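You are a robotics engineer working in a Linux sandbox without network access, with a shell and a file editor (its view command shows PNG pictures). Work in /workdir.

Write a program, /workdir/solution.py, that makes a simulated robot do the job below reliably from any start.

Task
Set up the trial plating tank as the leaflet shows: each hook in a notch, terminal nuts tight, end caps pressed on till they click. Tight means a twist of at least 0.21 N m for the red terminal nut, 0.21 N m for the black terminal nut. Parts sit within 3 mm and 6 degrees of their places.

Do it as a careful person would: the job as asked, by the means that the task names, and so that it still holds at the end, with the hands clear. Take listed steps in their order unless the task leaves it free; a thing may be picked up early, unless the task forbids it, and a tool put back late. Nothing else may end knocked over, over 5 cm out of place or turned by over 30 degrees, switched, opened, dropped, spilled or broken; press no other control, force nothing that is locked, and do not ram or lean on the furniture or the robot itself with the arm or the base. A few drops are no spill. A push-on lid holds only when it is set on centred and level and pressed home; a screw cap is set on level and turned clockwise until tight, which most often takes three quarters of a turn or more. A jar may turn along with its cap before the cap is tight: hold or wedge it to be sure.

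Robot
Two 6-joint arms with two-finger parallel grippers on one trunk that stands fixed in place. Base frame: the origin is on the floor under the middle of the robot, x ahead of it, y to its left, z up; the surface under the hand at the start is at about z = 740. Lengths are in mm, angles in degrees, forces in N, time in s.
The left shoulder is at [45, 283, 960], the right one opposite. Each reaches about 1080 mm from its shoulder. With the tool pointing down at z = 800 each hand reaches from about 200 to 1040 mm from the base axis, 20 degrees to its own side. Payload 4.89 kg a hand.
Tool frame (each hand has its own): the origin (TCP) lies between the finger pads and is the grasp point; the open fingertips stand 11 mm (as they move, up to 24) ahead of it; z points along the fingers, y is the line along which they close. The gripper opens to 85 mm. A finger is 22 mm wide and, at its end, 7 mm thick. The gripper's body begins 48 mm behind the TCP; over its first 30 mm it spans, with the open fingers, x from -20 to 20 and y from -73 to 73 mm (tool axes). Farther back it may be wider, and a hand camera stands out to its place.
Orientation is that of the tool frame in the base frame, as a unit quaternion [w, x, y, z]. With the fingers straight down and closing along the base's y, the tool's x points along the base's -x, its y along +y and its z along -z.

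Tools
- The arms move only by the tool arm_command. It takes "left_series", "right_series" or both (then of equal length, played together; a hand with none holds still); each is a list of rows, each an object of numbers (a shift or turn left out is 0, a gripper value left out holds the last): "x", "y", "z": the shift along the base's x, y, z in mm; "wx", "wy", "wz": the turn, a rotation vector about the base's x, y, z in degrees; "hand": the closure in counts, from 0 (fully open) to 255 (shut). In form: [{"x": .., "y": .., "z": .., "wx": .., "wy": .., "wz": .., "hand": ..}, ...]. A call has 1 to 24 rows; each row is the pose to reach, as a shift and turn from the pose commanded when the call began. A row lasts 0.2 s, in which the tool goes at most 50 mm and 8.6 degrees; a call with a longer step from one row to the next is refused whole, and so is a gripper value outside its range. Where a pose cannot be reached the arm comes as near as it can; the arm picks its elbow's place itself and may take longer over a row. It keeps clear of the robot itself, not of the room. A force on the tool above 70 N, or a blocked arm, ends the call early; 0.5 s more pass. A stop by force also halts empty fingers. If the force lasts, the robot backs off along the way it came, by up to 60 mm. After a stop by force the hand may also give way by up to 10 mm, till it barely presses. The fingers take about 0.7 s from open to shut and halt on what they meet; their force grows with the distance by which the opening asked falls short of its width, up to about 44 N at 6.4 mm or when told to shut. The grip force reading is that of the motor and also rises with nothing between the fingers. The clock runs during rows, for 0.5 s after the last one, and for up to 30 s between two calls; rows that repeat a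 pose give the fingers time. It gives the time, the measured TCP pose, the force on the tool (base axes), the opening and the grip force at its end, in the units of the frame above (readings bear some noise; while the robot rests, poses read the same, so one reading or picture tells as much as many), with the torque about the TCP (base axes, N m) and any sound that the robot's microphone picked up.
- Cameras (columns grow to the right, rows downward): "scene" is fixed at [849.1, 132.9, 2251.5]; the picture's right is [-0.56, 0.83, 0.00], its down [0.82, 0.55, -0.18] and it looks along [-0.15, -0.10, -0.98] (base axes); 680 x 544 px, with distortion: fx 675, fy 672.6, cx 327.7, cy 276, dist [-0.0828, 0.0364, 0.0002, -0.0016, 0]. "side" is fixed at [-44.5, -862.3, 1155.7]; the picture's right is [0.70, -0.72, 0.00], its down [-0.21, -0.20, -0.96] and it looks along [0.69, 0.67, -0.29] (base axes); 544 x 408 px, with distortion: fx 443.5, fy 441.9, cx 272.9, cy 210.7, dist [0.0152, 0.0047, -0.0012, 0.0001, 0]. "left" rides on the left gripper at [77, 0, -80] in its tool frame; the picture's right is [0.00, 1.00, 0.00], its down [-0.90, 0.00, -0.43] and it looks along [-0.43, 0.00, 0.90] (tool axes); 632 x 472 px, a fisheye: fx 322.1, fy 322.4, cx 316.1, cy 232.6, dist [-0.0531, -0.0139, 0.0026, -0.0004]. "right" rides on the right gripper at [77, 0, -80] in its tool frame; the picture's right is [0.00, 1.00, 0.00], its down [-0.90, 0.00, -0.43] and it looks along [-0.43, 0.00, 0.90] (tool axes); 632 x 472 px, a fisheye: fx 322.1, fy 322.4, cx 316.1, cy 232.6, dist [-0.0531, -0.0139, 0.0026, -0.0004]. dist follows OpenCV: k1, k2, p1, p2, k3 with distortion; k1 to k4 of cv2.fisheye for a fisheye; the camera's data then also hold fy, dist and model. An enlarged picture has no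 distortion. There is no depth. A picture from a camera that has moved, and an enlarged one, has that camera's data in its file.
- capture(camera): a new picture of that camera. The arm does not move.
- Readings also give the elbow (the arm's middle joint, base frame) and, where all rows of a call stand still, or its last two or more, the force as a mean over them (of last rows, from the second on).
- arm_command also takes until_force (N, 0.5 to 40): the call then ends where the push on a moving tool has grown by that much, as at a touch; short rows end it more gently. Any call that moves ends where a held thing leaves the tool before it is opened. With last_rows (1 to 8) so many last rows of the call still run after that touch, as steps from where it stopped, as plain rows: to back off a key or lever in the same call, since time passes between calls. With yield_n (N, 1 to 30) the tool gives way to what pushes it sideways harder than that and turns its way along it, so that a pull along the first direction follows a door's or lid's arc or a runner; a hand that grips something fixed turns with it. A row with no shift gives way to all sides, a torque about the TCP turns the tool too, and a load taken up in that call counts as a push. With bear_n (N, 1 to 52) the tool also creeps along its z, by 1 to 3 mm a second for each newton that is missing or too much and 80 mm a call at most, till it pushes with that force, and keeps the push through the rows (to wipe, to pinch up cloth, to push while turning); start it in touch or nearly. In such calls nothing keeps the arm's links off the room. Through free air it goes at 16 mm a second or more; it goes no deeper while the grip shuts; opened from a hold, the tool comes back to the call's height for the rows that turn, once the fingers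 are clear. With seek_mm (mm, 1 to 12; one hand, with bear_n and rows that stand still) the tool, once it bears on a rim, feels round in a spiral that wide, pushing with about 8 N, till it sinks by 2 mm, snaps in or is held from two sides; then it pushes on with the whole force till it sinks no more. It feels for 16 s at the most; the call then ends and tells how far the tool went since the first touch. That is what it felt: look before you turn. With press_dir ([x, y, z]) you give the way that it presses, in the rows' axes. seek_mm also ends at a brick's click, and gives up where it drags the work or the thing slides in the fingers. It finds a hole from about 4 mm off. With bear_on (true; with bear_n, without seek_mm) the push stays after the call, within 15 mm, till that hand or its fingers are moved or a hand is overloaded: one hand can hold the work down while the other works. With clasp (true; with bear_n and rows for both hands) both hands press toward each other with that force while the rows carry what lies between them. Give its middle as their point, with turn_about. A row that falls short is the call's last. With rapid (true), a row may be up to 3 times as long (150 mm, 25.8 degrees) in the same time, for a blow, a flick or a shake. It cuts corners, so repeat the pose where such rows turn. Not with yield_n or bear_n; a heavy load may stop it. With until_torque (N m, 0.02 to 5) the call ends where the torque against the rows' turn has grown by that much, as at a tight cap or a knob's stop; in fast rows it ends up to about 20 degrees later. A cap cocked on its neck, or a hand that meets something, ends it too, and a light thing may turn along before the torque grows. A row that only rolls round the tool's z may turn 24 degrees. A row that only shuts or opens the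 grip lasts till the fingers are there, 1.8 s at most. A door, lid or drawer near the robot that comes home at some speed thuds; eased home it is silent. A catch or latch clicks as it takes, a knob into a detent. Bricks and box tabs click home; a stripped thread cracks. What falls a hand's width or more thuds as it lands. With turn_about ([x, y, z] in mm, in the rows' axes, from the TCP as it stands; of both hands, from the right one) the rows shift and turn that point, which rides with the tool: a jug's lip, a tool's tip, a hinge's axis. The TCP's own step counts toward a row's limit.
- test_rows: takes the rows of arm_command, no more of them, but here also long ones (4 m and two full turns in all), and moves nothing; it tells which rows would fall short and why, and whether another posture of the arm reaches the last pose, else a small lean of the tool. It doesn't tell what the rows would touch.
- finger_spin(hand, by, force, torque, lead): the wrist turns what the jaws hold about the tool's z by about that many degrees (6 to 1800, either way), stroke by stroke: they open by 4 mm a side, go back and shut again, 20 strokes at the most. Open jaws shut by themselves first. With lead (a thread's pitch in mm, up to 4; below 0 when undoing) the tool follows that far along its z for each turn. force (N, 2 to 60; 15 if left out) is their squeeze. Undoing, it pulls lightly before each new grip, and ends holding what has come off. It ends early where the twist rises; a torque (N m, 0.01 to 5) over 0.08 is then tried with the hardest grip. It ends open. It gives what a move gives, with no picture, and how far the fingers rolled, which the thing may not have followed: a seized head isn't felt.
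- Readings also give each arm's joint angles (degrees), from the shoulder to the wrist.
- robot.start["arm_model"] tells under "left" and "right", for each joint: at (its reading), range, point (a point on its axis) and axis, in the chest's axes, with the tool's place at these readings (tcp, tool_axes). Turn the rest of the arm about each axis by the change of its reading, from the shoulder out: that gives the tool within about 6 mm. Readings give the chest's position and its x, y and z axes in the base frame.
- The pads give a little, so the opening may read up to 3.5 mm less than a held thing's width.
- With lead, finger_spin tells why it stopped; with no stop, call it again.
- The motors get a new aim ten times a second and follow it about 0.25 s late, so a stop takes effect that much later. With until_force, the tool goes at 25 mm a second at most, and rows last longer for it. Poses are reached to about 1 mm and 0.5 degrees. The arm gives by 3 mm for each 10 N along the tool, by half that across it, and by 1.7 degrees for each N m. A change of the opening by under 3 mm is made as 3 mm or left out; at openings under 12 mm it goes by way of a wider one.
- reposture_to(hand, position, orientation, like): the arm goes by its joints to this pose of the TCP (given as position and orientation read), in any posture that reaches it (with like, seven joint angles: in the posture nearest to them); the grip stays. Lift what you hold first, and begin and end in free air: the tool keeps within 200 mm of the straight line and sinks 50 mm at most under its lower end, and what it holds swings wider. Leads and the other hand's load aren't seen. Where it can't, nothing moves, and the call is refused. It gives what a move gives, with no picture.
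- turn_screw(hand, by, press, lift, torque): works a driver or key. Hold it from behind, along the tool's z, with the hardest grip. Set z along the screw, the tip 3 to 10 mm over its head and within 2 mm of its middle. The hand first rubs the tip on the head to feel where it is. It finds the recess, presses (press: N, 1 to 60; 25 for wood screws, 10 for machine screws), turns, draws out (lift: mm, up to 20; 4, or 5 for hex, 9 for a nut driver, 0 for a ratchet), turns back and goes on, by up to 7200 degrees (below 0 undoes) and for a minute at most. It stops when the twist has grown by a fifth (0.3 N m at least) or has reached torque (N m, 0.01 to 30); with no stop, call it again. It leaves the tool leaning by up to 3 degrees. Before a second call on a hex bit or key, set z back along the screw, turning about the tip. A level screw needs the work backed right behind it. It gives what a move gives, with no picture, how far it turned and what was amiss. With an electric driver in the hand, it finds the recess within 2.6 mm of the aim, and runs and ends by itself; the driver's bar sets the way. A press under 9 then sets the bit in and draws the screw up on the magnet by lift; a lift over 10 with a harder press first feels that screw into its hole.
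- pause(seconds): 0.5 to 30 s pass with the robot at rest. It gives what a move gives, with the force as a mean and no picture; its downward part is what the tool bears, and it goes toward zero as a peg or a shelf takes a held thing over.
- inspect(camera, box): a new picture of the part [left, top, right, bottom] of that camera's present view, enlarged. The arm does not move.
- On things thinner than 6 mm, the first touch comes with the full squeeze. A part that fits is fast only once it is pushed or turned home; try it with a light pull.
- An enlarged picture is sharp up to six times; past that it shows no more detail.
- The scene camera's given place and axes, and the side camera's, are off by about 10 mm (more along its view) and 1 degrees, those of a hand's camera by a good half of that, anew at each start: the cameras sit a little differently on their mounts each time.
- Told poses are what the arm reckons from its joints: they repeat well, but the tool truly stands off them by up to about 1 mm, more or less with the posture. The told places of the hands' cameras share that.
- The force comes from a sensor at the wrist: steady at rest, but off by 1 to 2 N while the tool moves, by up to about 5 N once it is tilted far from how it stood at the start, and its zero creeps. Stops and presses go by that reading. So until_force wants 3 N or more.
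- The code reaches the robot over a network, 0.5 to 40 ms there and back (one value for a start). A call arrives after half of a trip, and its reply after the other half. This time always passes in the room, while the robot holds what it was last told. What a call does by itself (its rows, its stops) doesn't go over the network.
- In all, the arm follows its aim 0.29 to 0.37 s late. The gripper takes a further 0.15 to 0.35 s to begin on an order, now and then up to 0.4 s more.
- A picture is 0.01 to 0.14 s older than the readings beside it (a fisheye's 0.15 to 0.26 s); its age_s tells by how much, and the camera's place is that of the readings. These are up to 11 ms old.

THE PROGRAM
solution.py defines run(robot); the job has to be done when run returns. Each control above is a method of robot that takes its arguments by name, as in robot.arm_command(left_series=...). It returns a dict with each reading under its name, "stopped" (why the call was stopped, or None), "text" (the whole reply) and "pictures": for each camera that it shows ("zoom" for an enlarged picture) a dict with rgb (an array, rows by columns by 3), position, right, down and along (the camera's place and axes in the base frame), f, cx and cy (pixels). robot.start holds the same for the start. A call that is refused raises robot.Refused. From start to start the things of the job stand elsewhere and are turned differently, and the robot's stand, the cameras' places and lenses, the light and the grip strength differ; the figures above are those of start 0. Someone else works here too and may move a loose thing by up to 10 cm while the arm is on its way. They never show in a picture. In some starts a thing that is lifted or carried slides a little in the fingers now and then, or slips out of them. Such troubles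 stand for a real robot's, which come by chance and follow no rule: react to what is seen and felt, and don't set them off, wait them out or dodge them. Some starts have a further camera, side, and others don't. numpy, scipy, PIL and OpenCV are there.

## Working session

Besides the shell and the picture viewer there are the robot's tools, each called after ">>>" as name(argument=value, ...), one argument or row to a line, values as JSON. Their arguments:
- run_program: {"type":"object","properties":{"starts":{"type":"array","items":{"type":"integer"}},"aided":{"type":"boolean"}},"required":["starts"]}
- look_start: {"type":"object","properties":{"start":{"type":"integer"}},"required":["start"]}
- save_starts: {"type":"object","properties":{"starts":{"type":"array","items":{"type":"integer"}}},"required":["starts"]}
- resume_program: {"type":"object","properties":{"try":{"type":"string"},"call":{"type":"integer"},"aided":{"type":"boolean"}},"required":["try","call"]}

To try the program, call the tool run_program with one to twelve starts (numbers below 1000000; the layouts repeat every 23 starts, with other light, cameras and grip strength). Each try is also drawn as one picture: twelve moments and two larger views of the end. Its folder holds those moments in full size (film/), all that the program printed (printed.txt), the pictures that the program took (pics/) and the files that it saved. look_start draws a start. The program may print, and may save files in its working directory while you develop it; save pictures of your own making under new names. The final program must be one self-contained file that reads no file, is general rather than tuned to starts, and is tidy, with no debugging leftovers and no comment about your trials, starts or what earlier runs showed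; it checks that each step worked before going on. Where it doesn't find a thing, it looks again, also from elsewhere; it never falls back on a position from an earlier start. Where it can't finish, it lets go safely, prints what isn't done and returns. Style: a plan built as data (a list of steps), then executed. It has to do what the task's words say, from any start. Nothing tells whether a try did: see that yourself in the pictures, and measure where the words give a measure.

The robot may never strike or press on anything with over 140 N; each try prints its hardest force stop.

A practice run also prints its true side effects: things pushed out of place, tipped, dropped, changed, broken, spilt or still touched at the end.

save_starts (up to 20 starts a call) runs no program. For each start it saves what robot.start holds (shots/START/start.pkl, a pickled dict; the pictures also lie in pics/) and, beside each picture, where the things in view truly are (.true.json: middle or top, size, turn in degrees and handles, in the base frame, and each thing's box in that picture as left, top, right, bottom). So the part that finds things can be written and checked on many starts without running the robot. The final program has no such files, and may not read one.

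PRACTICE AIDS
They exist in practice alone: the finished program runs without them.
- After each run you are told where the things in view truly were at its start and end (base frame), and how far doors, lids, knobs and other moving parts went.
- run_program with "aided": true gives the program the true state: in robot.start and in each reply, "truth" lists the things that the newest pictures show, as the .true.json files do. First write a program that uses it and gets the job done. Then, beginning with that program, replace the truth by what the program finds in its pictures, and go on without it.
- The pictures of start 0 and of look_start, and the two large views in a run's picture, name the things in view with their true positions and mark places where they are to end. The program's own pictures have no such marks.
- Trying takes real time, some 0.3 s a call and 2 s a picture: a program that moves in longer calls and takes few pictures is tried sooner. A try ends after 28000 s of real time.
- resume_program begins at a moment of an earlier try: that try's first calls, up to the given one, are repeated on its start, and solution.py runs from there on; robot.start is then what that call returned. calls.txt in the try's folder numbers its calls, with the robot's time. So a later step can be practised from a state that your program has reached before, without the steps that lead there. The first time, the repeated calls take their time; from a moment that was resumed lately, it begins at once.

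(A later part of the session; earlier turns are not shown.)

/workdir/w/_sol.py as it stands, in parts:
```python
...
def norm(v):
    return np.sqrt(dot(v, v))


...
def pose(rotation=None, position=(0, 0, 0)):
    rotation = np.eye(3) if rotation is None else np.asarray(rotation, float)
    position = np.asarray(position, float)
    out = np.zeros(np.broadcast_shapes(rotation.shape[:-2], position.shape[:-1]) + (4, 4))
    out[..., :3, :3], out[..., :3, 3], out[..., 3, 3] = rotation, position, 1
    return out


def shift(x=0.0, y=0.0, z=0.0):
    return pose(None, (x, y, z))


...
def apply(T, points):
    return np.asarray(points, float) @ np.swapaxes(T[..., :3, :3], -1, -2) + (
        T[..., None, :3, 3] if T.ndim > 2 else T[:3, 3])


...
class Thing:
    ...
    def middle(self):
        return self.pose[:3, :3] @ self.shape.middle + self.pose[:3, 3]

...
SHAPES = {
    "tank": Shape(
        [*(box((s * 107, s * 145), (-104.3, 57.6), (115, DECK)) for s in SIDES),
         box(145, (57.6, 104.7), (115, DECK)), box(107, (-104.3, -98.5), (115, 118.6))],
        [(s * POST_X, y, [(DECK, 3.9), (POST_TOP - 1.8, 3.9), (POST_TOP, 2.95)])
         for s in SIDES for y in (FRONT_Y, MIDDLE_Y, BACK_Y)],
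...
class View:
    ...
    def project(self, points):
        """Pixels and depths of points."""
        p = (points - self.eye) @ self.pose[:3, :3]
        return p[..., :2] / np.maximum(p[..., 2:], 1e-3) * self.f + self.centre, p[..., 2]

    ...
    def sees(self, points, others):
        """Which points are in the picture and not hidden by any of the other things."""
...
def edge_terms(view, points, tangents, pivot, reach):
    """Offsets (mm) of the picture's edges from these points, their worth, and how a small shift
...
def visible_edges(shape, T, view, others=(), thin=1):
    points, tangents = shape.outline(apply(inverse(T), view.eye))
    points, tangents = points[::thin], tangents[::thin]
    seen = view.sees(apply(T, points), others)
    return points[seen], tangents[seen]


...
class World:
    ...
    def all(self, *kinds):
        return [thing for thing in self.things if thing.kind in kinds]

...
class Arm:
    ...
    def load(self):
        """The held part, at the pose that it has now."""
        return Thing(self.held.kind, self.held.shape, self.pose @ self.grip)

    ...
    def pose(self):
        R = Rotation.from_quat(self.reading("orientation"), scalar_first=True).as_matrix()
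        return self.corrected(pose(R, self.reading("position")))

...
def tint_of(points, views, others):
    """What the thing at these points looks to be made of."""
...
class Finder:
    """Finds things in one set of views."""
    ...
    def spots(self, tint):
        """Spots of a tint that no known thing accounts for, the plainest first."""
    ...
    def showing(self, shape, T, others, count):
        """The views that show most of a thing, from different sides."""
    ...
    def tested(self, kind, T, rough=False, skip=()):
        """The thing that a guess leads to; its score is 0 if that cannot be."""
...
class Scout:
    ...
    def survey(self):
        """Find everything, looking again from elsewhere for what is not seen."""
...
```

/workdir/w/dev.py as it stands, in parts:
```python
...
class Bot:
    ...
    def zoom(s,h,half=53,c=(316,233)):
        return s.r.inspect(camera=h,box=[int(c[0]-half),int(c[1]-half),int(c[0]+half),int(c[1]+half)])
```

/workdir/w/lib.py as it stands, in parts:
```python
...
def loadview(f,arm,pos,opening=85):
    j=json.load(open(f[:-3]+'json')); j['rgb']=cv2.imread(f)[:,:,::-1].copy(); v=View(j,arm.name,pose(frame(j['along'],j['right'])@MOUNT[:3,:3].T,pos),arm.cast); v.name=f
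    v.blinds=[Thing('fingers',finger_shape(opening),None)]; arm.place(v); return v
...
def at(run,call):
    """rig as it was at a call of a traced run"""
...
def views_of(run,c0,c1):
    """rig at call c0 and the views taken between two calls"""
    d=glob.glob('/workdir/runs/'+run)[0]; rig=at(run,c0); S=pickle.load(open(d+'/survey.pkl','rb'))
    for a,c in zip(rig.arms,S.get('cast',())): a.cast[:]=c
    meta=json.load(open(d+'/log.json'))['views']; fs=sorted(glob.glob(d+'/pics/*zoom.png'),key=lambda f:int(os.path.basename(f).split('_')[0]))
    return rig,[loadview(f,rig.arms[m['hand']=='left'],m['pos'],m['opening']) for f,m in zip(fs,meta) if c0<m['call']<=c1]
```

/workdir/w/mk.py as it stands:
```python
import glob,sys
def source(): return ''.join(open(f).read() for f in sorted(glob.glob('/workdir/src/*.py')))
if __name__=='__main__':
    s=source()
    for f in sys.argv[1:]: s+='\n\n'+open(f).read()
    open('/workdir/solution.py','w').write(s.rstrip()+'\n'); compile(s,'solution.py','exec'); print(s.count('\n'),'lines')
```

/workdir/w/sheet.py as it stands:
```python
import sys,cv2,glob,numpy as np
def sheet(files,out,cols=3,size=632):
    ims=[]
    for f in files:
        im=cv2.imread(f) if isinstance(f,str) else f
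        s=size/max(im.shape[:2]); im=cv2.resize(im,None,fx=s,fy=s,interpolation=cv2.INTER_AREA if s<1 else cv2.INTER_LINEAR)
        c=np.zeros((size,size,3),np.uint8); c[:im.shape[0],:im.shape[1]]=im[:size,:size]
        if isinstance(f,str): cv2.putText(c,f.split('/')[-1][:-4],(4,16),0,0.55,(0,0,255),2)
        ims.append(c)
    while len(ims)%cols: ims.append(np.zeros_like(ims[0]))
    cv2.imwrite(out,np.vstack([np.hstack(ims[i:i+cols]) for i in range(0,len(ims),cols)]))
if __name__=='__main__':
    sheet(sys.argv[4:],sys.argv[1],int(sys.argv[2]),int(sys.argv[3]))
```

```bash
cd /workdir; python3 w/sh.py 035_start149 1585 6 420; cat src/55_detect.py
```

```text
# ---------------------------------------------------------------------------------------------
# Finding things: guesses from corners, rods and spots of colour, tested against the pictures
# ---------------------------------------------------------------------------------------------

def corners(lines, reach):
    """For each two lines at right angles: their frame, the gap between them, and their spans in it."""
    ways, middles = unit(lines[:, 1] - lines[:, 0]), lines.mean(1)
    a, b = np.nonzero((np.abs(ways @ ways.T) < 0.1) & (cdist(middles, middles) < reach))
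    longer = norm(lines[a, 1] - lines[a, 0]) > 0.8 * norm(lines[b, 1] - lines[b, 0])
    a, b = a[longer], b[longer]
    R = frame(cross(ways[a], ways[b]), ways[a])
    origin = middles[a] + ways[a] * ((middles[b] - middles[a]) * ways[a]).sum(1, keepdims=True)
    spans = np.stack([((lines[k] - origin[:, None]) * R[:, None, :, axis]).sum(2) for axis, k in enumerate((a, b))], 1)
    return pose(R, origin), ((middles[b] - origin) * R[:, :, 2]).sum(1), spans


def distinct(poses, shape, count, apart=4.0):
    """The first so many poses that differ from each other."""
    marks, kept = apply(poses, np.array([shape.bounds[0], shape.bounds[1], shape.middle + 20 * EX])), []
    left = np.ones(len(poses), bool)
    while left.any() and len(kept) < count:
        kept.append(left.argmax())
        left &= norm(marks - marks[kept[-1]]).max(1) > apart
    return poses[kept]


def corner_guesses(shape, lines, weights, shortest, admits, count):
    """Poses that lay two edges of the shape on two of the lines, best first by the other lines they meet."""
    edges = shape.lines[norm(shape.lines[:, 1] - shape.lines[:, 0]) > shortest]
    own, own_gaps, own_spans = corners(np.vstack([edges, edges[:, ::-1]]), 1e4)
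    lengths = norm(lines[:, 1] - lines[:, 0])
    usable = np.nonzero((lengths > shortest) & (lengths < 2.1 * shape.radius))[0]
    poses = [np.zeros((0, 4, 4))]
    for T, gap, spans in zip(*corners(lines[usable[np.argsort(-weights[usable])[:350]]], 1.2 * shape.radius)):
        k = np.nonzero(np.abs(own_gaps - gap) < 1.6)[0]
        shared = np.minimum(own_spans[k, :, 1], spans[:, 1]) - np.maximum(own_spans[k, :, 0], spans[:, 0])
        matching = (shared > 0.8 * np.ptp(spans, axis=1)) & (shared > 0.3 * np.ptp(own_spans[k], axis=2))
        poses.append(T @ inverse(own[k[matching.all(1)]]))
    poses = np.concatenate(poses)
    poses = poses[admits(poses)]
    cell, low = 1.2, shape.bounds[0] - 4
    high = np.minimum(shape.bounds[1], shape.lines.max((0, 1))) + 4
    low = np.maximum(low, shape.lines.min((0, 1)) - 4)
    grid = np.zeros(((high - low) / cell).astype(int) + 1, np.uint8)
    for line in shape.lines:
        first, last = ((line.min(0) - low) / cell - 0.8).astype(int), ((line.max(0) - low) / cell + 1.8).astype(int)
        grid[tuple(map(slice, first, last))] |= np.uint8(1 << np.abs(line[1] - line[0]).argmax())
    points, whose = along_lines(lines, shape.radius / 14)
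    ways, worth = unit(lines[:, 1] - lines[:, 0])[whose], np.minimum(weights, 12)[whose]
    middles, score = apply(poses, shape.middle[None])[:, 0], np.zeros(len(poses))
    patches = np.unique((middles // 25) @ (1, 1e3, 1e6), return_inverse=True)[1]
    for patch in range(patches.max(initial=-1) + 1):
        members = np.nonzero(patches == patch)[0]
        near = norm(points - middles[members].mean(0)) < shape.radius + 15
        for k in np.array_split(members, len(members) // 300 + 1):
            at = ((apply(inverse(poses[k]), points[near]) - low) / cell).astype(int).clip(0, np.array(grid.shape) - 1)
            bits = (np.abs(ways[near] @ poses[k, :3, :3]) > 0.985) @ (1, 2, 4)
            score[k] = ((grid[at[..., 0], at[..., 1], at[..., 2]] & bits) > 0) @ worth[near]
    return distinct(poses[np.argsort(-score)[:20000]], shape, count)


def rod_guesses(shape, lines, weights, views, admits):
    """Poses that lay an instrument's rod along one of the lines, and its head on edges of the views."""
    length, poses = -shape.bounds[0, 2], [np.zeros((0, 4, 4))]
    spans = norm(lines[:, 1] - lines[:, 0])
    for k in [k for k in np.argsort(-weights * spans) if 20 < spans[k] < length + 5][:200]:
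        for near, far in (lines[k], lines[k, ::-1]):
            axis = unit(near - far)
            poses.append(pose(frame(axis, cross(axis, (0.6, 0.1, 0.8))),
                              near + np.outer(np.arange(0, max(length - spans[k], 1), 5), axis)))
    poses = np.concatenate(poses)
    poses = poses[admits(poses)]
    rims = np.nonzero(norm(shape.points[:, :2]) > 11)[0][::4]
    found = [glance(shape.points[rims], shape.tangents[rims], poses, view, 1.8) for view in views]
    found = np.reshape(found, (len(views), -1))
    return distinct(poses[np.argsort(-np.nansum(found, 0) / (np.isfinite(found).sum(0) + 1))], shape, 60)


def spot_guesses(kind, spot, top):
    """Poses of a round part whose head is at the spot: upright, upside down, then lying or leaning."""
    shape = SHAPES[kind]
    head = np.array([0, 0, min(shape.bounds[1, 2] / 2, 13)])
    length = head[2] - shape.bounds[0, 2]
    rise = np.clip((spot[2] - top - 3) / length, 0, 0.9) if length > 40 else 0
    ways = compass(8 if length > 40 else 30) * np.sqrt(1 - rise ** 2) + rise * EZ
    R = frame(np.vstack([EZ, -EZ, ways, *[ways + 1.1 * EZ] * (kind in NUTS)]), (0.6, -0.8, 0.1))
    poses = pose(R, spot - R @ head)
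    lowest = apply(poses, shape.skin)[..., 2].min(1) - top
    return moved(poses, np.outer(lowest * (lowest < 5), -EZ))


BLENDS = {  # the blend of L, a and b in which a tint stands out, by how much at least, and the blur in mm
    "red": ((0, 1, 0), 5, 7.5), "dark": ((-1, 0, -0.5), 5, 7.5), "pale": ((0.1, 0, -1), 0.9, 7.5),
    "bright": ((1, 0, -0.5), 4, 7.5), "broad and pale": ((0.1, 0, -1), 0.9, 11.5),
    "broad and red": ((0, 1, 0), 4, 12.5), "broad and dark": ((-1, 0, 0), 4, 12.5)}


def colour_spots(views, top):
    """Points in space at which several views show a small round patch of each tint."""
    peaks = {tint: [] for tint in BLENDS}
    for number, view in enumerate(views):
        scale = view.f / ((view.eye[2] - top) / max(-view.rays(view.size / 2)[2], 0.4))
        shrink = min(1, 4 / 7.5 / scale)
        lab = cv2.resize(view.lab(), None, fx=shrink, fy=shrink, interpolation=cv2.INTER_AREA)
        for tint, (blend, least, blur) in BLENDS.items():
            size = blur * scale * shrink
            smooth = cv2.GaussianBlur(lab @ np.float32(blend), (0, 0), size)
            xx, yy, xy = (cv2.Sobel(smooth, cv2.CV_32F, *order) / 4 for order in ((2, 0), (0, 2), (1, 1)))
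            bulge = (-(xx + yy) / 2 - np.hypot((xx - yy) / 2, xy)) * 2 * size ** 2
            rows, columns = np.nonzero((bulge == cv2.dilate(bulge, np.ones((9, 9)))) & (bulge > least))
            best = np.argsort(-bulge[rows, columns])[:30]
            rays = view.rays((np.c_[columns, rows][best] + 0.5) / shrink - 0.5)
            peaks[tint] += [np.r_[number, view.eye, ray, b] for ray, b in zip(rays, bulge[rows, columns][best])]
    return {tint: crossings(np.array(rays).reshape(-1, 8), top) for tint, rays in peaks.items()}


def crossings(rays, top, within=7.0):
    """Points that sight lines (view number, eye, direction, strength) of several views pass, each
    with the sum of their strengths. Points just over the bench need fewer of them."""
    number, eye, way = rays[:, 0], rays[:, 1:4], rays[:, 4:7]
    a, b = np.nonzero((number[:, None] < number) & (way @ way.T < 0.985))
    normal = cross(way[a], way[b])
    ranges = (cross(eye[b] - eye[a], way[b]) * normal).sum(1) / (normal * normal).sum(1)
    points = eye[a] + way[a] * ranges[:, None]
    points = points[(np.abs(((eye[b] - eye[a]) * unit(normal)).sum(1)) < 4) & (ranges > 80)
                    & (points[:, 2] > top + 18) & (points[:, 2] < top + 170)]
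    low = eye + way * ((top + 11 - eye[:, 2]) / np.minimum(way[:, 2], -0.1))[:, None]
    points, bonus = np.vstack([low, points]), np.r_[np.full(len(low), 1.6), np.ones(len(points))]
    ranges = points @ way.T - (eye * way).sum(1)
    votes = np.maximum(1 - (cdist(points, eye, "sqeuclidean") - ranges ** 2) / within ** 2, 0) * bonus[:, None]
    found, sums = [], votes.sum(1)
    while len(points) and len(found) < 120 and sums.max() > 2.1:
        k = sums.argmax()
        used = votes[k] > 0
        across = np.eye(3) - way[used, :, None] * way[used, None]
        spot = (low[used].mean(0) if k < len(low)
                else np.linalg.solve(across.sum(0), (across @ eye[used, :, None]).sum(0))[:, 0])
        found.append((spot, rays[used, 7].sum()))
        sums -= votes[:, used].sum(1)
        votes[:, used] = 0
    return found


def filled(world, views, cells):
    """Through which cells hardly any view shows the bare bench, though no known thing is in the way."""
    votes, voters = np.zeros((2, len(cells)))
    for view in views:
        behind = cells + (cells - view.eye) * ((cells[:, 2] - world.top) / (view.eye[2] - cells[:, 2]))[:, None]
        seen = view.sees(behind, world.things)
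        if seen.any():
            image = np.log(cv2.GaussianBlur(view.rgb, (0, 0), 1) + np.float32(8))
            columns, rows = view.project(cells[seen])[0].round().astype(int).T
            edges = cv2.morphologyEx(image, cv2.MORPH_GRADIENT, np.ones((3, 3)))[rows, columns].max(1)
            change = image[rows, columns] - np.median(image[::8, ::8], (0, 1))
            shade = change.mean(1)
            votes[seen] += (norm(change - shade[:, None]) > 0.08) | (np.abs(shade + 0.15) > 0.35) | (edges > 0.08)
            voters += seen
    return (votes > 0.85 * voters) & (voters > 3)


def colours_at(points, views, others):
    colours = [np.zeros((0, 3))]
    for view in views:
        columns, rows = view.project(points[view.sees(points, others)])[0].round().astype(int).T
        colours.append((view.rgb[rows, columns] + 4.0) / view.cast)
    return np.concatenate(colours)


def colour_cast(world, views):
    """The tinge that light and camera lend to these views, judged by the tank, which is grey."""
    skin = world.tank.skin[::3]
    colours = colours_at(skin[skin[:, 2] > world.top + 10], views, world.without(world.tank))
    green, blue = np.median(colours[:, 1:] / colours[:, :2], axis=0) / (1.04, 0.95) if len(colours) > 200 else (1, 1)
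    return 1 / green, 1, blue


def tint_of(points, views, others):
    """What the thing at these points looks to be made of."""
    colours = colours_at(points, views, others)
    if not len(colours):
        return None
    level = np.median([np.percentile(view.rgb[::16, ::16, 1], 75) for view in views])
    green, blue, light = np.median(np.c_[colours[:, 1:] / colours[:, :2], colours[:, 1] / level], axis=0)
    if green < 0.74:
        return "red" if blue > 0.73 else "copper"
    if blue < 0.72:
        return "brass"
    return "blue" if green > 1.35 and blue > 1.25 else "dark" if light < 0.45 else "grey" if light < 0.8 else "pale"


STEEL, RING = ("dark", "grey", "pale"), compass(45)
TINTS = {"heater": ("red", "copper"), "air pipe": ("blue",), "thermometer": STEEL + ("brass", "copper"),
         "anode bar": ("copper", "red"), "cathode bar": ("brass",), "red nut": ("red", "copper"),
         "black nut": STEEL[:2], "cap": STEEL[1:], "panel": ("brass", "copper"), "anode": STEEL}
FAINT = {"thermometer": 1.3, "black nut": 1.12}  # allowances for parts whose edges show poorly
SPOTS = {"heater": "red", "thermometer": "broad and pale", "air pipe": "pale",
         "red nut": "red", "black nut": "dark", "cap": "pale"}


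def twins(kind, T):
    """The pose and others that look much like it."""
    middle = SHAPES[kind].middle
    if kind in HANGERS:
        turns = [((0, 9.8, 0), EZ, 180), ((0, 9.8, -69.5), EY, 180), ((0, 9.8, -69.5), EX, 180)]
        turns += [((0, 9.8, -103.5), EX, angle) for angle in (-12, -6, 6, 12)]
    elif kind in BARS:
        turns = [(middle, EX, angle) for angle in (90, 180, 270)]
    else:
        turns = [] if kind in INSTRUMENTS + FIXTURES else [(middle, EX, 180)]
    return [T] + [T @ shift(*point) @ turn(axis, angle) @ shift(*np.negative(point)) for point, axis, angle in turns]


class Finder:
    """Finds things in one set of views."""

    def __init__(self, world, views):
        self.world, self.views, self.finds = world, views, []
        self._lines = self._spots = None

    @property
    def lines(self):
        return self.unexplained(170)

    def unexplained(self, height):
        """Those lines in space, up to a height, that no known thing accounts for."""
        if self._lines is None:
            self._lines = raise_lines(self.views, self.world.top, 2.3 if len(self.views) > 9 else 1.7)
        lines, weights = self._lines
        points = np.linspace(lines[:, 0], lines[:, 1], 5, axis=1)
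        gap = self.world.distance(points, far=3)
        free = ((gap < 1.8).sum(1) < 4) & (points[..., 2].min(1) < self.world.top + height)
        return lines[free], weights[free]

    def spots(self, tint):
        """Spots of a tint that no known thing accounts for, the plainest first."""
        if self._spots is None:
            self._spots = colour_spots(self.views, self.world.top)
            self._spots["pale"] += [pair for pair in self._spots["bright"] if self.world.in_tank(pair[0], 40)]
        found = [(strength / (1 + sum(view.sees(spot[None], self.world.things)[0] for view in self.views)), spot)
                 for spot, strength in self._spots[tint]
                 if self.world.distance(spot[None])[0] > 2 and self.world.gaps(spot[None], 0)[0] < 24]
        return [spot for _, spot in sorted(found, key=lambda pair: -pair[0])]

    def possible(self, kind, poses, give=4.0, skip=()):
        """Which poses stand in nothing else, and do not float."""
        if kind in FIXTURES:
            facing = (poses[:, 0, 0] > 0.8) | (kind != "shelf")
            return facing & (poses[:, 2, 2] > 0.997) & (np.abs(poses[:, 2, 3] - self.world.top) < 7)
        shape = SHAPES[kind]
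        skin = apply(poses, shape.sparse_skin)
        lowest = skin[..., 2].min(1) - self.world.top
        result = (lowest > -give) & (lowest < 150)
        cores, gaps = apply(poses[result], shape.cores), self.world.gaps(skin[result], 0, skip, far=22)
        result[result] = ((gaps.min(1) < 20) & ((gaps < 1.5 - give).mean(1) < 0.2)
                          & (self.world.clearance(cores, 0, skip, far=2, clutter=False) > 1.5 - give))
        return result

    def showing(self, shape, T, others, count):
        """The views that show most of a thing, from different sides."""
        points = apply(T, shape.points[::max(1, len(shape.points) // 24)])
        worth = np.array([view.sees(points, others).mean() for view in self.views])
        ways, chosen = unit(np.reshape([view.eye for view in self.views], (-1, 3)) - points.mean(0)), []
        while len(chosen) < count and worth.max(initial=0) > 0.04:
            chosen.append(worth.argmax())
            worth = worth * np.clip(angle_between(ways, ways[chosen[-1]]) / 30, 0.3, 1)
            worth[chosen] = 0
        return [self.views[k] for k in chosen]

    def tested(self, kind, T, rough=False, skip=()):
        """The thing that a guess leads to; its score is 0 if that cannot be."""
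        shape, others = SHAPES[kind], self.world.without(*skip)
        views = self.showing(shape, T, others, 4 if rough else 12)
        slack = (20, 20, 5, 0.05, 0.05, 30) if kind in FIXTURES else FREE
        thin = max(1, len(shape.points) // (70 if rough else 500))
        if rough and (kind in SMALL or kind in INSTRUMENTS and T[2, 2] < -0.999):
            T = slid(shape, T, views, others)
        T, tally = fit(shape, T, views, others, (3, 1.5, 0.8) if rough else (2, 1.2, 0.7, 0.5), slack, thin=thin)
        if kind in SMALL + ("thermometer", "air pipe") and abs(T[2, 2]) < 0.95:
            T = pose(frame(T[:3, 2], cross(EZ, T[:3, 2])), T[:3, 3])
        T = T if rough else rolled(kind, T, views[:6], others)
        sound = len(views) > 1 and self.possible(kind, T[None], 2.5, skip)[0]
        inside = 11 * RING + 13 * EZ if kind in NUTS else shape.cores
        sound = sound and (kind in FIXTURES or tint_of(apply(T, inside), views, others) in TINTS[kind])
        thing = Thing(kind, shape, T, support(tally) * sound * FAINT.get(kind, 1))
        if sound and kind in NUTS and T[2, 2] < 0.6:
            boss = apply(T, 6.5 * RING - 0.1 * EZ)
            thing.score += 0.09 if tint_of(boss, views, others + [thing]) in ("brass", "copper") else -0.09
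        return thing

    def best_twin(self, kinds, T, skip=()):
        found = [self.tested(kind, twin, False, skip) for kind in kinds for twin in twins(kind, T)
                 if self.possible(kind, twin[None], 6, skip)[0]]
        return max(found, key=lambda thing: thing.score, default=Thing(kinds[0], SHAPES[kinds[0]], T))

    def at_spots(self, kind, tint):
        """For each spot of a tint, the poses of a kind that it suggests."""
        probe, things, poses = SHAPES["cap"], self.world.things, []
        for rank, spot in enumerate(self.spots(tint)):
            T = pose(None, spot - probe.middle)
            if rank < 12 or tint_of(apply(T, probe.cores), self.showing(probe, T, things, 6), things) in TINTS[kind]:
                poses.append(spot_guesses(kind, spot, self.world.top))
        return np.reshape(poses, (len(poses), -1 if poses else 3, 4, 4))

    def plausible(self, kind, poses):
        poses = poses.reshape(-1, 4, 4)
        return poses[self.possible(kind, poses, 6)]

    def guesses(self, kind):
        """Batches of poses to try, the likeliest first."""
        shape, bars = SHAPES[kind], self.world.all(*BARS)
        if kind == "cradle":
            yield [shift(*bar.middle[:2], self.world.top) @ turn(EZ, heading(bar.pose)) @ shift(x, y)
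                   for bar in bars if bar.middle[2] > self.world.top + 15 for x in (-8, 0, 8) for y in (-42, 0, 42)]
        if len(shape.boxes):
            shortest, count = (30, 10) if kind in FIXTURES else (8, 70 if kind in HANGERS else 25)
            yield corner_guesses(shape, *self.lines, shortest, lambda poses: self.possible(kind, poses), count)
        elif kind in INSTRUMENTS:
            yield [stand.pose @ shift(0, y, 110.2) @ turn(EZ, roll)
                   for stand in self.world.all("stand") for y in (-58, 0, 58) for roll in (0, 60, 120)]
            spotted = self.at_spots(kind, SPOTS[kind])
            yield self.plausible(kind, np.vstack([spotted[:12, 0], spotted[:, 1]]))
            yield rod_guesses(shape, *self.lines, self.views, lambda poses: self.possible(kind, poses, 6))
            yield self.plausible(kind, spotted[:4, 2:])
        else:
            yield [bar.pose @ shift(side * POST_X, 0, BAR_END + height)
                   for bar in bars if bar.seat for side in SIDES for height in (2, 7)]
            spotted = self.at_spots(kind, SPOTS[kind])
            for batch in (spotted[:12, :2], spotted[12:, 0], spotted[:4, 2:], spotted[4:24, 2:]):
                yield self.plausible(kind, batch)
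            if kind in NUTS:  # upside down, a nut shows a ring of its tint round the brass boss
                yield self.plausible(kind, self.at_spots(kind, f"broad and {SPOTS[kind]}")[:12, :2])

    def find(self, kind, count, least):
        """Add up to so many things of a kind to the world, and give them. Nothing is found twice."""
        found = []
        for batch in self.guesses(kind):
            rough = [self.tested(kind, T, True) for T in batch]
            for guess in sorted(rough, key=lambda thing: -thing.score)[:count + 8]:
                known = [other.middle for other in self.world.things + self.finds if other.kind == kind]
                if (guess.score > least - 0.1 and self.possible(kind, guess.pose[None], 2.5)[0]
                        and all(norm(guess.middle - middle) > 9 for middle in known)):
                    thing = self.best_twin([kind], guess.pose)
                    if thing.score > least:
                        self.add(thing)
                        found.append(thing)
                    if len(found) == count:
                        return found
        return found

    def add(self, thing):
        self.world.things.append(thing)
        self.finds.append(thing)
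        if thing.kind == "tank":
            self.world.top = thing.pose[2, 3]
        if thing.kind == "shelf":
            self.world.things.append(Thing("leaflet", SHAPES["leaflet"], thing.pose @ LEAFLET_ON_SHELF))
```

View /workdir/w/a.png

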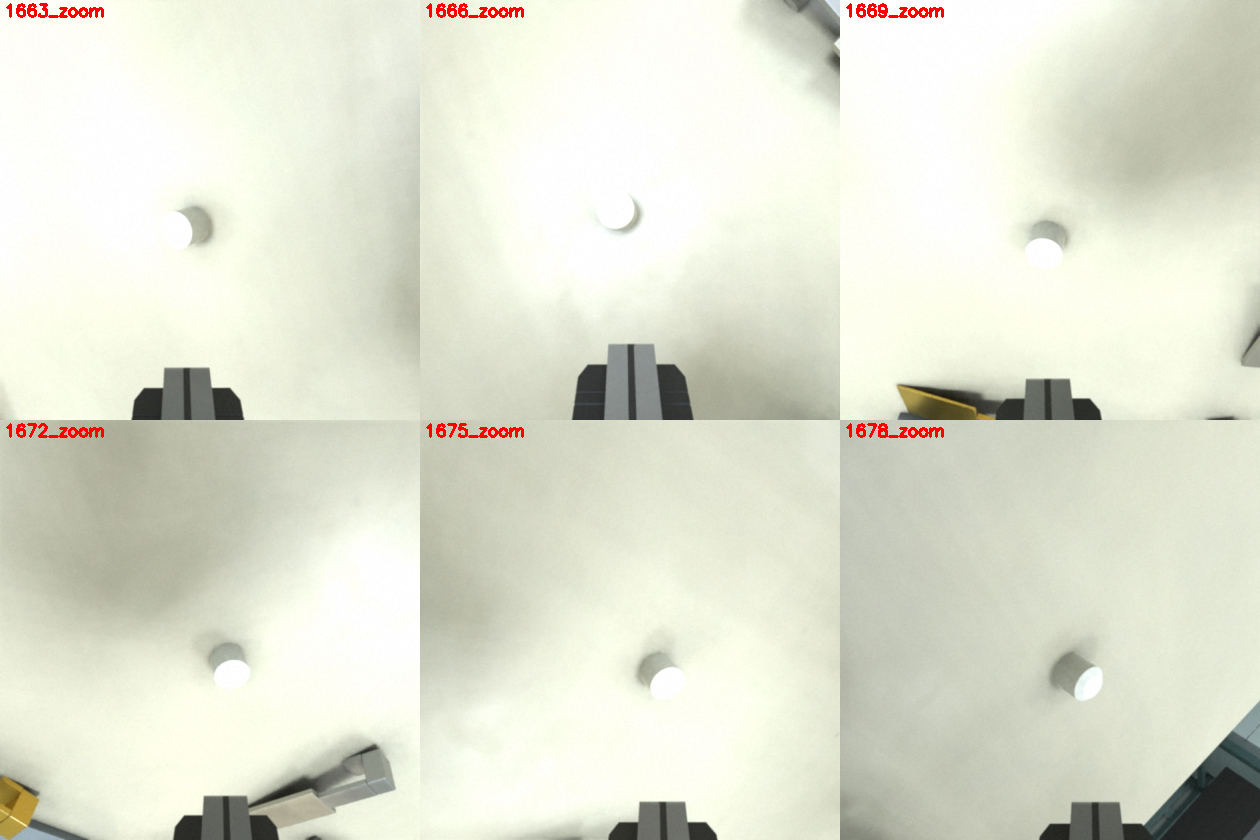

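```bash
cd /workdir/w; export OMP_NUM_THREADS=1 OPENBLAS_NUM_THREADS=1; cat > q42.py <<'E'
from lib import *
C=np.array([491,-403,749.])
for c0,c1 in ((0,128),(959,1106),(1408,1546),(1585,1604),(1852,1996),(2463,2482)):
    rig,V=views_of('035_start149',max(c0,130) if c0==0 else c0,c1) if c0 else (at('035_start149',217),views_of('035_start149',130,130)[1])
    if not c0:
        d=glob.glob('/workdir/runs/035_start149')[0]; S=pickle.load(open(d+'/survey.pkl','rb'))
        for a,c in zip(rig.arms,S['cast']): a.cast[:]=c
        meta=json.load(open(d+'/log.json'))['views']; fs=sorted(glob.glob(d+'/pics/*zoom.png'),key=lambda f:int(os.path.basename(f).split('_')[0]))
        V=[loadview(f,rig.arms[m['hand']=='left'],m['pos'],m['opening']) for f,m in zip(fs,meta) if m['call']<=128]
    F=Finder(rig.world,V)
    sp=F.spots('pale'); near=[(k,s.round()) for k,s in enumerate(sp) if norm(s-C)<15]
    t=F.tested('cap',shift(491,-403,rig.world.top)); 
    pr=SHAPES['cap']; T=t.pose
    print(c0,c1,len(V),'spots',len(sp),near,'raw',[(s.round(),round(w,1)) for s,w in F._spots['pale'] if norm(s-C)<15],'bright',[(s.round(),round(w,1)) for s,w in F._spots['bright'] if norm(s-C)<15],'score',round(t.score,2),tint_of(apply(T,pr.cores),F.showing(pr,T,rig.world.things,12),rig.world.things))
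    print('   others',[(t.middle.round(),[(k,) for k,s in enumerate(sp) if norm(s-t.middle)<15]) for t in rig.world.all('cap')], sum(v.sees(C[None],rig.world.things)[0] for v in V))
E
python3 q42.py
```

```text
0 128 42 spots 90 [(21, array([ 491., -403.,  751.]))] raw [(array([ 491., -403.,  751.]), np.float64(51.7))] bright [(array([ 491., -403.,  751.]), np.float64(68.1))] score 0.0 pale
   others [(array([ 776., -270.,  749.]), []), (array([ 497., -243.,  749.]), [])] 12
959 1106 48 spots 86 [(34, array([ 491., -404.,  751.]))] raw [(array([ 491., -404.,  751.]), np.float64(49.9))] bright [(array([ 491., -403.,  751.]), np.float64(89.5))] score 0.4 pale
   others [(array([ 559., -172.,  882.]), []), (array([ 811., -132.,  881.]), [])] 14
1408 1546 45 spots 89 [(30, array([ 491., -403.,  751.]))] raw [(array([ 491., -403.,  751.]), np.float64(55.2))] bright [(array([ 491., -403.,  751.]), np.float64(68.5))] score 0.38 pale
   others [(array([ 559., -172.,  882.]), []), (array([ 811., -132.,  881.]), [])] 14
1585 1604 6 spots 1 [(0, array([ 489., -403.,  751.]))] raw [(array([ 489., -403.,  751.]), np.float64(21.7))] bright [] score 0.41 pale
   others [(array([ 559., -172.,  882.]), []), (array([ 811., -132.,  881.]), [])] 6
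1852 1996 47 spots 86 [(27, array([ 491., -403.,  751.]))] raw [(array([ 491., -403.,  751.]), np.float64(55.6))] bright [(array([ 491., -403.,  751.]), np.float64(102.8))] score 0.38 pale
   others [(array([ 559., -172.,  882.]), []), (array([ 811., -132.,  881.]), [])] 12
2463 2482 6 spots 1 [(0, array([ 488., -410.,  751.]))] raw [(array([ 488., -410.,  751.]), np.float64(5.4))] bright [] score 0.61 pale
   others [(array([ 559., -172.,  882.]), []), (array([ 811., -132.,  881.]), [])] 2
```

```bash
cd /workdir; cat src/20_fit.py; grep -n '"cap"' src/15_models.py -A2
```

```text
# ---------------------------------------------------------------------------------------------
# Pictures, and fitting a shape to their edges
# ---------------------------------------------------------------------------------------------

class View:
    """An enlarged (undistorted) picture with its camera's pose and colour cast, and the tool's
    pose as told; blinds hide part of it."""

    def __init__(self, picture, hand, told, cast):
        self.told, self.pose, self.cast = told, None, cast
        self.hand, self.rgb, self.blinds = hand, picture["rgb"], []
        self.f, self.centre = picture["f"], np.array([picture["cx"], picture["cy"]], float)
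        self.size = np.array(self.rgb.shape[1::-1])
        self._slopes = None

    @property
    def eye(self):
        return self.pose[:3, 3]

    def project(self, points):
        """Pixels and depths of points."""
        p = (points - self.eye) @ self.pose[:3, :3]
        return p[..., :2] / np.maximum(p[..., 2:], 1e-3) * self.f + self.centre, p[..., 2]

    def rays(self, pixels):
        flat = (pixels - self.centre) / self.f
        return unit(np.concatenate([flat, np.ones(flat.shape[:-1] + (1,))], -1)) @ self.pose[:3, :3].T

    def holds(self, points, border=3.0):
        pixels, depth = self.project(points)
        room = np.minimum(pixels, self.size - 1 - pixels)
        return (depth > 20) & (np.minimum(room[..., 0], room[..., 1]) > border)

    def sees(self, points, others):
        """Which points are in the picture and not hidden by any of the other things."""
        seen = self.holds(points)
        if not seen.any():
            return seen
        middle = points[seen].mean(0)
        reach, others = norm(points[seen] - middle).max(), [*self.blinds, *others]
        poses, bounds = np.array([other.pose for other in others]), np.array([other.shape.bounds for other in others])
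        ends = (np.array([middle, self.eye]) - poses[:, None, :3, 3]) @ poses[:, :3, :3]
        a, b = ((bounds[:, k] + pad - ends[:, 0]) / (ends[:, 1] - ends[:, 0] + 1e-9)
                for k, pad in enumerate((-reach, reach)))
        for k in np.nonzero(np.minimum(a, b).max(1, initial=0) < np.maximum(a, b).min(1, initial=1))[0]:
            seen[seen] = ~others[k].shape.hides((points[seen] - poses[k, :3, 3]) @ poses[k, :3, :3], ends[k, 1])
        return seen

    def lab(self):
        return cv2.cvtColor(self.rgb.astype(np.float32) / 255, cv2.COLOR_RGB2Lab)

    def slopes(self):
        """Structure tensor of the colours over the root of its trace, in 64ths of the picture's own grain."""
        if self._slopes is None:
            image = cv2.GaussianBlur(np.sqrt(self.rgb.astype(np.float32) + 12) * 24, (0, 0), 0.8)
            gx, gy = (cv2.Scharr(image, cv2.CV_32F, *order, scale=1 / 32) for order in ((1, 0), (0, 1)))
            tensor = np.dstack([(gx * gx).sum(2), (gx * gy).sum(2), (gy * gy).sum(2)])
            trace = tensor[..., :1] + tensor[..., 2:] + 1e-3
            grain = np.percentile(trace[::3, ::3], 40) + 0.5
            self._slopes = np.clip(64 * tensor / np.sqrt(trace * grain), -3e4, 3e4).astype(np.int16)
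        return self._slopes

    def edges_near(self, pixels, normals, reach):
        """Offset (along the normals) and worth (0..1) of the likeliest edge within about reach pixels."""
        span = int(np.ceil(min(2.2 * reach, 40))) + 1
        steps = np.arange(-span, span + 1, dtype=np.float32)
        (x, y), (nx, ny) = (v.T.astype(np.float32)[..., None] for v in (pixels, normals))
        J = cv2.remap(self.slopes(), x + nx * steps, y + ny * steps, cv2.INTER_LINEAR) / np.float32(64)
        trace = J[..., 0] + J[..., 2]
        across = trace * (J[..., 0] * (nx * nx) + J[..., 1] * (2 * nx * ny) + J[..., 2] * (ny * ny))
        along = trace * trace - across
        size = np.sqrt(np.maximum(across, 0))
        before, here, after = size[:, :-2], size[:, 1:-1], size[:, 2:]
        peak = (here >= before) & (here > after)
        offset = steps[1:-1] + np.where(peak, (before - after) / (2 * (before - 2 * here + after) - 1e-6), 0)
        clean = np.sqrt(np.maximum(across - 6 * along - 1.5, 0))[:, 1:-1]
        worth = peak * clean / (clean + 1.5) * np.exp(-0.5 * (offset / reach) ** 2)
        best = np.arange(len(pixels)), worth.argmax(1)
        return offset[best], worth[best]


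def edge_terms(view, points, tangents, pivot, reach):
    """Offsets (mm) of the picture's edges from these points, their worth, and how a small shift
    and turn (radians) about the pivot would move the points."""
    pixels, depth = view.project(points)
    normals = unit(view.project(points + 0.1 * tangents)[0] - pixels)[:, ::-1] * (-1, 1)
    scale = view.f / depth
    offset, worth = view.edges_near(pixels, normals, max(reach * scale.mean(), 0.8))
    across = np.column_stack([normals, -dot(pixels - view.centre, normals) / view.f]) @ view.pose[:3, :3].T
    return offset / scale, worth, np.hstack([across, cross(points - pivot, across)])


def visible_edges(shape, T, view, others=(), thin=1):
    points, tangents = shape.outline(apply(inverse(T), view.eye))
    points, tangents = points[::thin], tangents[::thin]
    seen = view.sees(apply(T, points), others)
    return points[seen], tangents[seen]


def nudged(T, step, pivot):
    R = Rotation.from_rotvec(step[3:]).as_matrix()
    return pose(R, pivot + step[:3] - R @ pivot) @ T


FREE = (20, 20, 20, 30, 30, 30)


def fit(shape, T, views, others=(), reaches=(2, 1, 0.5), slack=FREE, axes=np.eye(3), pivot=None, thin=1):
    """Pull a shape's pose onto the edges in the views. slack is how far it may stray along and
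    about the axes. Gives the pose and, for each view and end of the shape, the amount of edge
    found and of edge looked for."""
    pivot = apply(T, shape.middle) if pivot is None else pivot
    basis = np.kron(np.eye(2), axes)
    prior = basis @ np.diag(1 / np.r_[slack[:3], np.radians(slack[3:])] ** 2) @ basis.T
    strayed, tally = np.zeros(6), np.zeros((len(views), 2, 2))
    for stage, reach in enumerate(reaches):
        if stage % 2 == 0:
            edges = [visible_edges(shape, T, view, others, thin) for view in views]
        for _ in range(2):
            terms = {i: edge_terms(view, apply(T, points), tangents @ T[:3, :3].T, pivot, reach)
                     for i, (view, (points, tangents)) in enumerate(zip(views, edges)) if len(points) > 2}
            if not terms:
                return T, tally
            offset, worth, J = (np.concatenate(column) for column in zip(*terms.values()))
            step = np.zeros(6)
            for _ in range(3):
                weight = worth / (1 + ((offset - J @ step) / (0.7 * reach)) ** 2) / (4 * reach ** 2)
                step = np.linalg.solve(J.T @ (J * weight[:, None]) + prior, J.T @ (weight * offset) - prior @ strayed)
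            T, strayed = nudged(T, step, pivot + strayed[:3]), strayed + step
    for i, (_, worth, _) in terms.items():
        upper = edges[i][0][:, 2] > shape.neck
        tally[i] = [(worth[end].sum() * thin, end.sum() * thin) for end in (~upper, upper)]
    return T, tally


def glance(points, tangents, poses, view, reach):
    """For each of many poses, how much edge a view shows at these points of a shape; NaN if out of it."""
    places, ways = apply(poses, points), tangents @ np.swapaxes(poses[:, :3, :3], 1, 2)
    inside, found = np.nonzero(view.holds(places).all(1))[0], np.full(len(poses), np.nan)
    for k in np.array_split(inside, len(inside) * len(points) // 20000 + 1) if len(inside) and len(points) else ():
        worth = edge_terms(view, places[k].reshape(-1, 3), ways[k].reshape(-1, 3), 0, reach)[1]
        found[k] = worth.reshape(len(k), -1).mean(1)
    return found


def slid(shape, T, views, others):
    """The pose, slid over the bench to where its edges meet those of the views best."""
    steps = np.arange(-12, 13, 3)
    poses = moved(T, np.array([(x, y, 0) for x in steps for y in steps if np.hypot(x, y) < 13]))
    thin = max(1, len(shape.points) // 50)
    found = [glance(*visible_edges(shape, T, view, others, thin), poses, view, 1.2) for view in views]
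    return poses[np.nansum(found, 0).argmax()]


def rolled(kind, T, views, others):
    """The pose of a part; for the heater, rolled till its pins lie on edges of the views."""
    if kind != "heater":
        return T
    poses, found = T @ turn(EZ, np.arange(-90, 90, 3)), np.zeros(60)
    for (k, guess), view in itertools.product(enumerate(poses), views):
        points, tangents = visible_edges(SHAPES["pins"], guess, view, [*others, Thing(kind, SHAPES[kind], guess)])
        if len(points):
            found[k] += edge_terms(view, apply(guess, points), tangents @ guess[:3, :3].T, 0, 0.4)[1].sum()
    return poses[found.argmax()] if found.max() > 0 else T


def support(tally):
    """One figure for how well the edges of a fit were found: about 0.6 if true, under 0.3 if false."""
    found, sought = tally.sum(0).T
    whole = found.sum() / (sought.sum() + 25)
    return float(min(whole, 1.4 * ((found + 25 * whole) / (sought + 25)).min()))


71:    "cap": turned((0, 9), (14.8, 9), (18.1, 6)),
72-    "panel": hanger_shape(2),
73-    "anode": hanger_shape(4),
--
80:SMALL = NUTS + ("cap",)
81-STOCK = {**dict.fromkeys(FIXTURES, 1), "heater": 1, "air pipe": 1, "anode bar": 2, "cathode bar": 1,
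82:         "panel": 3, "anode": 4, "red nut": 2, "black nut": 1, "thermometer": 1, "cap": 3}
83-
84-
```

```bash
cd /workdir/w; export OMP_NUM_THREADS=1 OPENBLAS_NUM_THREADS=1; cat q33.py; cat > q43.py <<'E'
from lib import *
C=np.array([491,-403,749.])
for c0,c1 in ((959,1106),(1408,1546),(1585,1604),(2463,2482)):
    rig,V=views_of('035_start149',c0,c1)
    F=Finder(rig.world,V); t=F.tested('cap',shift(491,-403,rig.world.top)); print(c0,t.score,t.pose[:3,3],t.pose[:3,2])
    rows=[]
    for v in F.showing(t.shape,t.pose,rig.world.things,12):
        p,tg=visible_edges(t.shape,t.pose,v,rig.world.things)
        if len(p)<3: continue
        P=apply(t.pose,p); o,w,_=edge_terms(v,P,tg@t.pose[:3,:3].T,0,0.5)
        c,r=v.project(P)[0].round().astype(int).T; g=v.rgb[r,c,1]
        rows.append(np.c_[w,g]); print('   ',len(p),w.mean().round(2),np.percentile(g,(10,50,90)))
    R=np.vstack(rows)
    for lo,hi in ((0,200),(200,220),(220,235),(235,245),(245,250),(250,256)):
        m=(R[:,1]>=lo)&(R[:,1]<hi); print('  ',lo,hi,m.sum(),R[m,0].mean().round(2) if m.any() else '')
    for th in (230,240,245,250):
        print('  th',th,(R[:,0].sum()/(np.maximum(R[:,0],R[:,1]<th).sum()+25)).round(2))
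E
python3 q43.py
```

```text
import sys
exec('from %s import *'%sys.argv[1])
def D(m): return 'none' if not m.action else (m.action,m.part.kind,m.arm.name,round(float(m.cost),4),m.hold.round(2).sum(),m.pose.round(2).sum(),None if m.way_out is None else m.way_out.round(2).sum())
d=glob.glob('/workdir/runs/031_start122')[0]
rig,V=loadrun(d); views=V['over'][:42]; calibrate(rig.arms,views); print(rig.arms[0].mount.round(4).sum())
sc=Scout(rig); f=Finder(rig.world,views)
for kind in FIXTURES[:-1]: f.find(kind,1,LIKELY)
sc.harvest(f,LIKELY); f.find('cradle',1,0.39); sc.note_clutter(f)
print([(t.kind,t.middle.round(2).tolist(),round(t.score,3)) for t in rig.world.things], rig.world.clutter.n, rig.world.bystanders.n)
for run in ('031_start122','031_start115','031_start105'):
    rig=at(run,170); rig.world.things=[t for t in world_run(run).world.things]
    for a in rig.arms: place_arm(a,a.home,85); a.held=None
    sc=Scout(rig)
    for part in rig.world.loose:
        step=next(s for s in PLAN if s.kind==part.kind)
        m=Planner(rig,part,step).picking(); print(run,D(m),D(centring(rig,uncovering(rig,m))))
        if m.cost>FAIR: print('  room',D(making_room(rig,part)))
        if m.action:
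            try: print('  ',m.arm.route(part.pose@m.hold@shift(z=-70)).round(2).sum(), m.arm.crowds(part.pose@m.hold))
            except Setback as e: print(e)
    p=rig.world.loose[3]; print(np.sum(sc.viewpoints(rig.arms[0],disc(p.middle,40),disc(p.middle,40),4,[])[0]).round(3))
    r=rig.world.all('rack')[0]; print(D(sliding(rig,r,r.pose@shift(-60))),D(sliding(rig,rig.world.tank,rig.world.tank.pose@shift(y=-60))))
    print([hemmed_in(rig,p) for p in rig.world.loose], rig.world.perilous(np.random.default_rng(1).random((200,3))*(900,600,400)+(200,-300,740)).sum())
print(probes('cap',5).round(3).sum(0),probes('cap',5)[[2,7]])
959 0.40281589324110273 [ 491.2  -403.11  739.65] [-0.01  0.02  1.  ]
    77 0.33 [167.8 251.  255. ]
    77 0.22 [197.8 253.  255. ]
    77 0.48 [186. 246. 255.]
    77 0.39 [178. 228. 255.]
    71 0.56 [136. 175. 232.]
    77 0.37 [179. 251. 255.]
    76 0.46 [156.5 218.  255. ]
    62 0.48 [168.5 223.  255. ]
    77 0.21 [213.8 254.  255. ]
    50 0.38 [157.9 226.  255. ]
    69 0.65 [125.4 164.  221. ]
    61 0.47 [177. 235. 255.]
   0 200 249 0.52
   200 220 113 0.6
   220 235 99 0.63
   235 245 50 0.66
   245 250 14 0.57
   250 256 326 0.15
  th 230 0.62
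  th 240 0.6
  th 245 0.59
  th 250 0.58
1408 0.3758427779070613 [ 490.89 -402.6   739.78] [ 0.02 -0.03  1.  ]
    74 0.28 [177.6 253.  255. ]
    77 0.39 [157. 240. 255.]
    77 0.33 [192.2 255.  255. ]
    62 0.46 [172.6 228.  255. ]
    77 0.33 [178.6 253.  255. ]
    56 0.54 [138.5 193.  234. ]
    76 0.32 [184. 253. 255.]
    62 0.47 [175.3 229.5 255. ]
    77 0.37 [171.8 237.  255. ]
    77 0.4 [182.2 251.  255. ]
    77 0.3 [208.8 255.  255. ]
    16 0.8 [117.5 135.5 159. ]
   0 200 185 0.47
   200 220 95 0.49
   220 235 82 0.59
   235 245 49 0.73
   245 250 16 0.59
   250 256 381 0.22
  th 230 0.62
  th 240 0.59
  th 245 0.59
  th 250 0.58
1585 0.4134550991418581 [ 490.83 -402.8   740.13] [-0. -0.  1.]
    77 0.38 [173. 254. 255.]
    62 0.31 [187.8 254.5 255. ]
    77 0.4 [195.2 252.  255. ]
    76 0.46 [172.  250.5 255. ]
    77 0.44 [173. 253. 255.]
    70 0.62 [144.7 210.  255. ]
   0 200 106 0.54
   200 220 41 0.62
   220 235 37 0.65
   235 245 15 0.57
   245 250 7 0.88
   250 256 233 0.3
  th 230 0.66
  th 240 0.64
  th 245 0.64
  th 250 0.63
2463 0.609836933960098 [ 491.22 -402.51  739.93] [-0.01 -0.01  1.  ]
    73 0.69 [122.  174.  233.6]
    63 0.75 [123.2 171.  217.6]
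    16 0.54 [115.  149.5 165.5]
   0 200 110 0.66
   200 220 16 0.78
   220 235 19 0.78
   235 245 6 0.86
   245 250 1 0.82
   250 256 0 
  th 230 0.6
  th 240 0.6
  th 245 0.6
  th 250 0.6
```

```bash
cd /workdir/w; export OMP_NUM_THREADS=1 OPENBLAS_NUM_THREADS=1; cat > q43.py <<'E'
from lib import *
for c0,c1 in ((959,1106),(1408,1546),(1585,1604),(1852,1996)):
    rig,V=views_of('035_start149',c0,c1)
    F=Finder(rig.world,V); t=F.tested('cap',shift(491,-403,rig.world.top)); print(c0,round(t.score,2))
    rows=[]
    for v in F.showing(t.shape,t.pose,rig.world.things,12):
        p,tg=visible_edges(t.shape,t.pose,v,rig.world.things)
        if len(p)<3: continue
        P=apply(t.pose,p); o,w,_=edge_terms(v,P,tg@t.pose[:3,:3].T,0,0.5)
        c,r=v.project(P)[0].round().astype(int).T; g=v.rgb[r,c,1]; e=cv2.erode(v.rgb[...,1],np.ones((3,3)))[r,c]
        rows.append(np.c_[w,g,e])
    R=np.vstack(rows)
    for col in (1,2):
      for th in (240,249):
        b=R[:,col]>th
        print('  col',col,'th',th,b.sum(),len(b),R[b,0].mean().round(2),[round(R[:,0].sum()/(np.where(b,np.maximum(R[:,0],k),1).sum()+25),2) for k in (0.3,0.4,0.5)])
E
python3 q43.py
```

```text
959 0.4
  col 1 th 240 360 851 0.19 [np.float32(0.53), np.float32(0.51), np.float32(0.49)]
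  col 1 th 249 326 851 0.15 [np.float32(0.52), np.float32(0.5), np.float32(0.49)]
  col 2 th 240 255 851 0.05 [np.float32(0.5), np.float32(0.48), np.float32(0.47)]
  col 2 th 249 226 851 0.03 [np.float32(0.49), np.float32(0.47), np.float32(0.46)]
1408 0.38
  col 1 th 240 409 808 0.25 [np.float32(0.52), np.float32(0.5), np.float32(0.48)]
  col 1 th 249 381 808 0.22 [np.float32(0.51), np.float32(0.49), np.float32(0.47)]
  col 2 th 240 255 808 0.09 [np.float32(0.47), np.float32(0.45), np.float32(0.44)]
  col 2 th 249 227 808 0.05 [np.float32(0.46), np.float32(0.44), np.float32(0.43)]
1585 0.41
  col 1 th 240 246 439 0.32 [np.float64(0.57), np.float64(0.55), np.float64(0.53)]
  col 1 th 249 233 439 0.3 [np.float64(0.57), np.float64(0.55), np.float64(0.52)]
  col 2 th 240 194 439 0.2 [np.float64(0.56), np.float64(0.54), np.float64(0.51)]
  col 2 th 249 173 439 0.17 [np.float64(0.54), np.float64(0.52), np.float64(0.5)]
1852 0.38
  col 1 th 240 339 765 0.23 [np.float32(0.52), np.float32(0.5), np.float32(0.48)]
  col 1 th 249 294 765 0.17 [np.float32(0.5), np.float32(0.49), np.float32(0.47)]
  col 2 th 240 223 765 0.06 [np.float32(0.48), np.float32(0.46), np.float32(0.45)]
  col 2 th 249 196 765 0.04 [np.float32(0.47), np.float32(0.45), np.float32(0.44)]
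```

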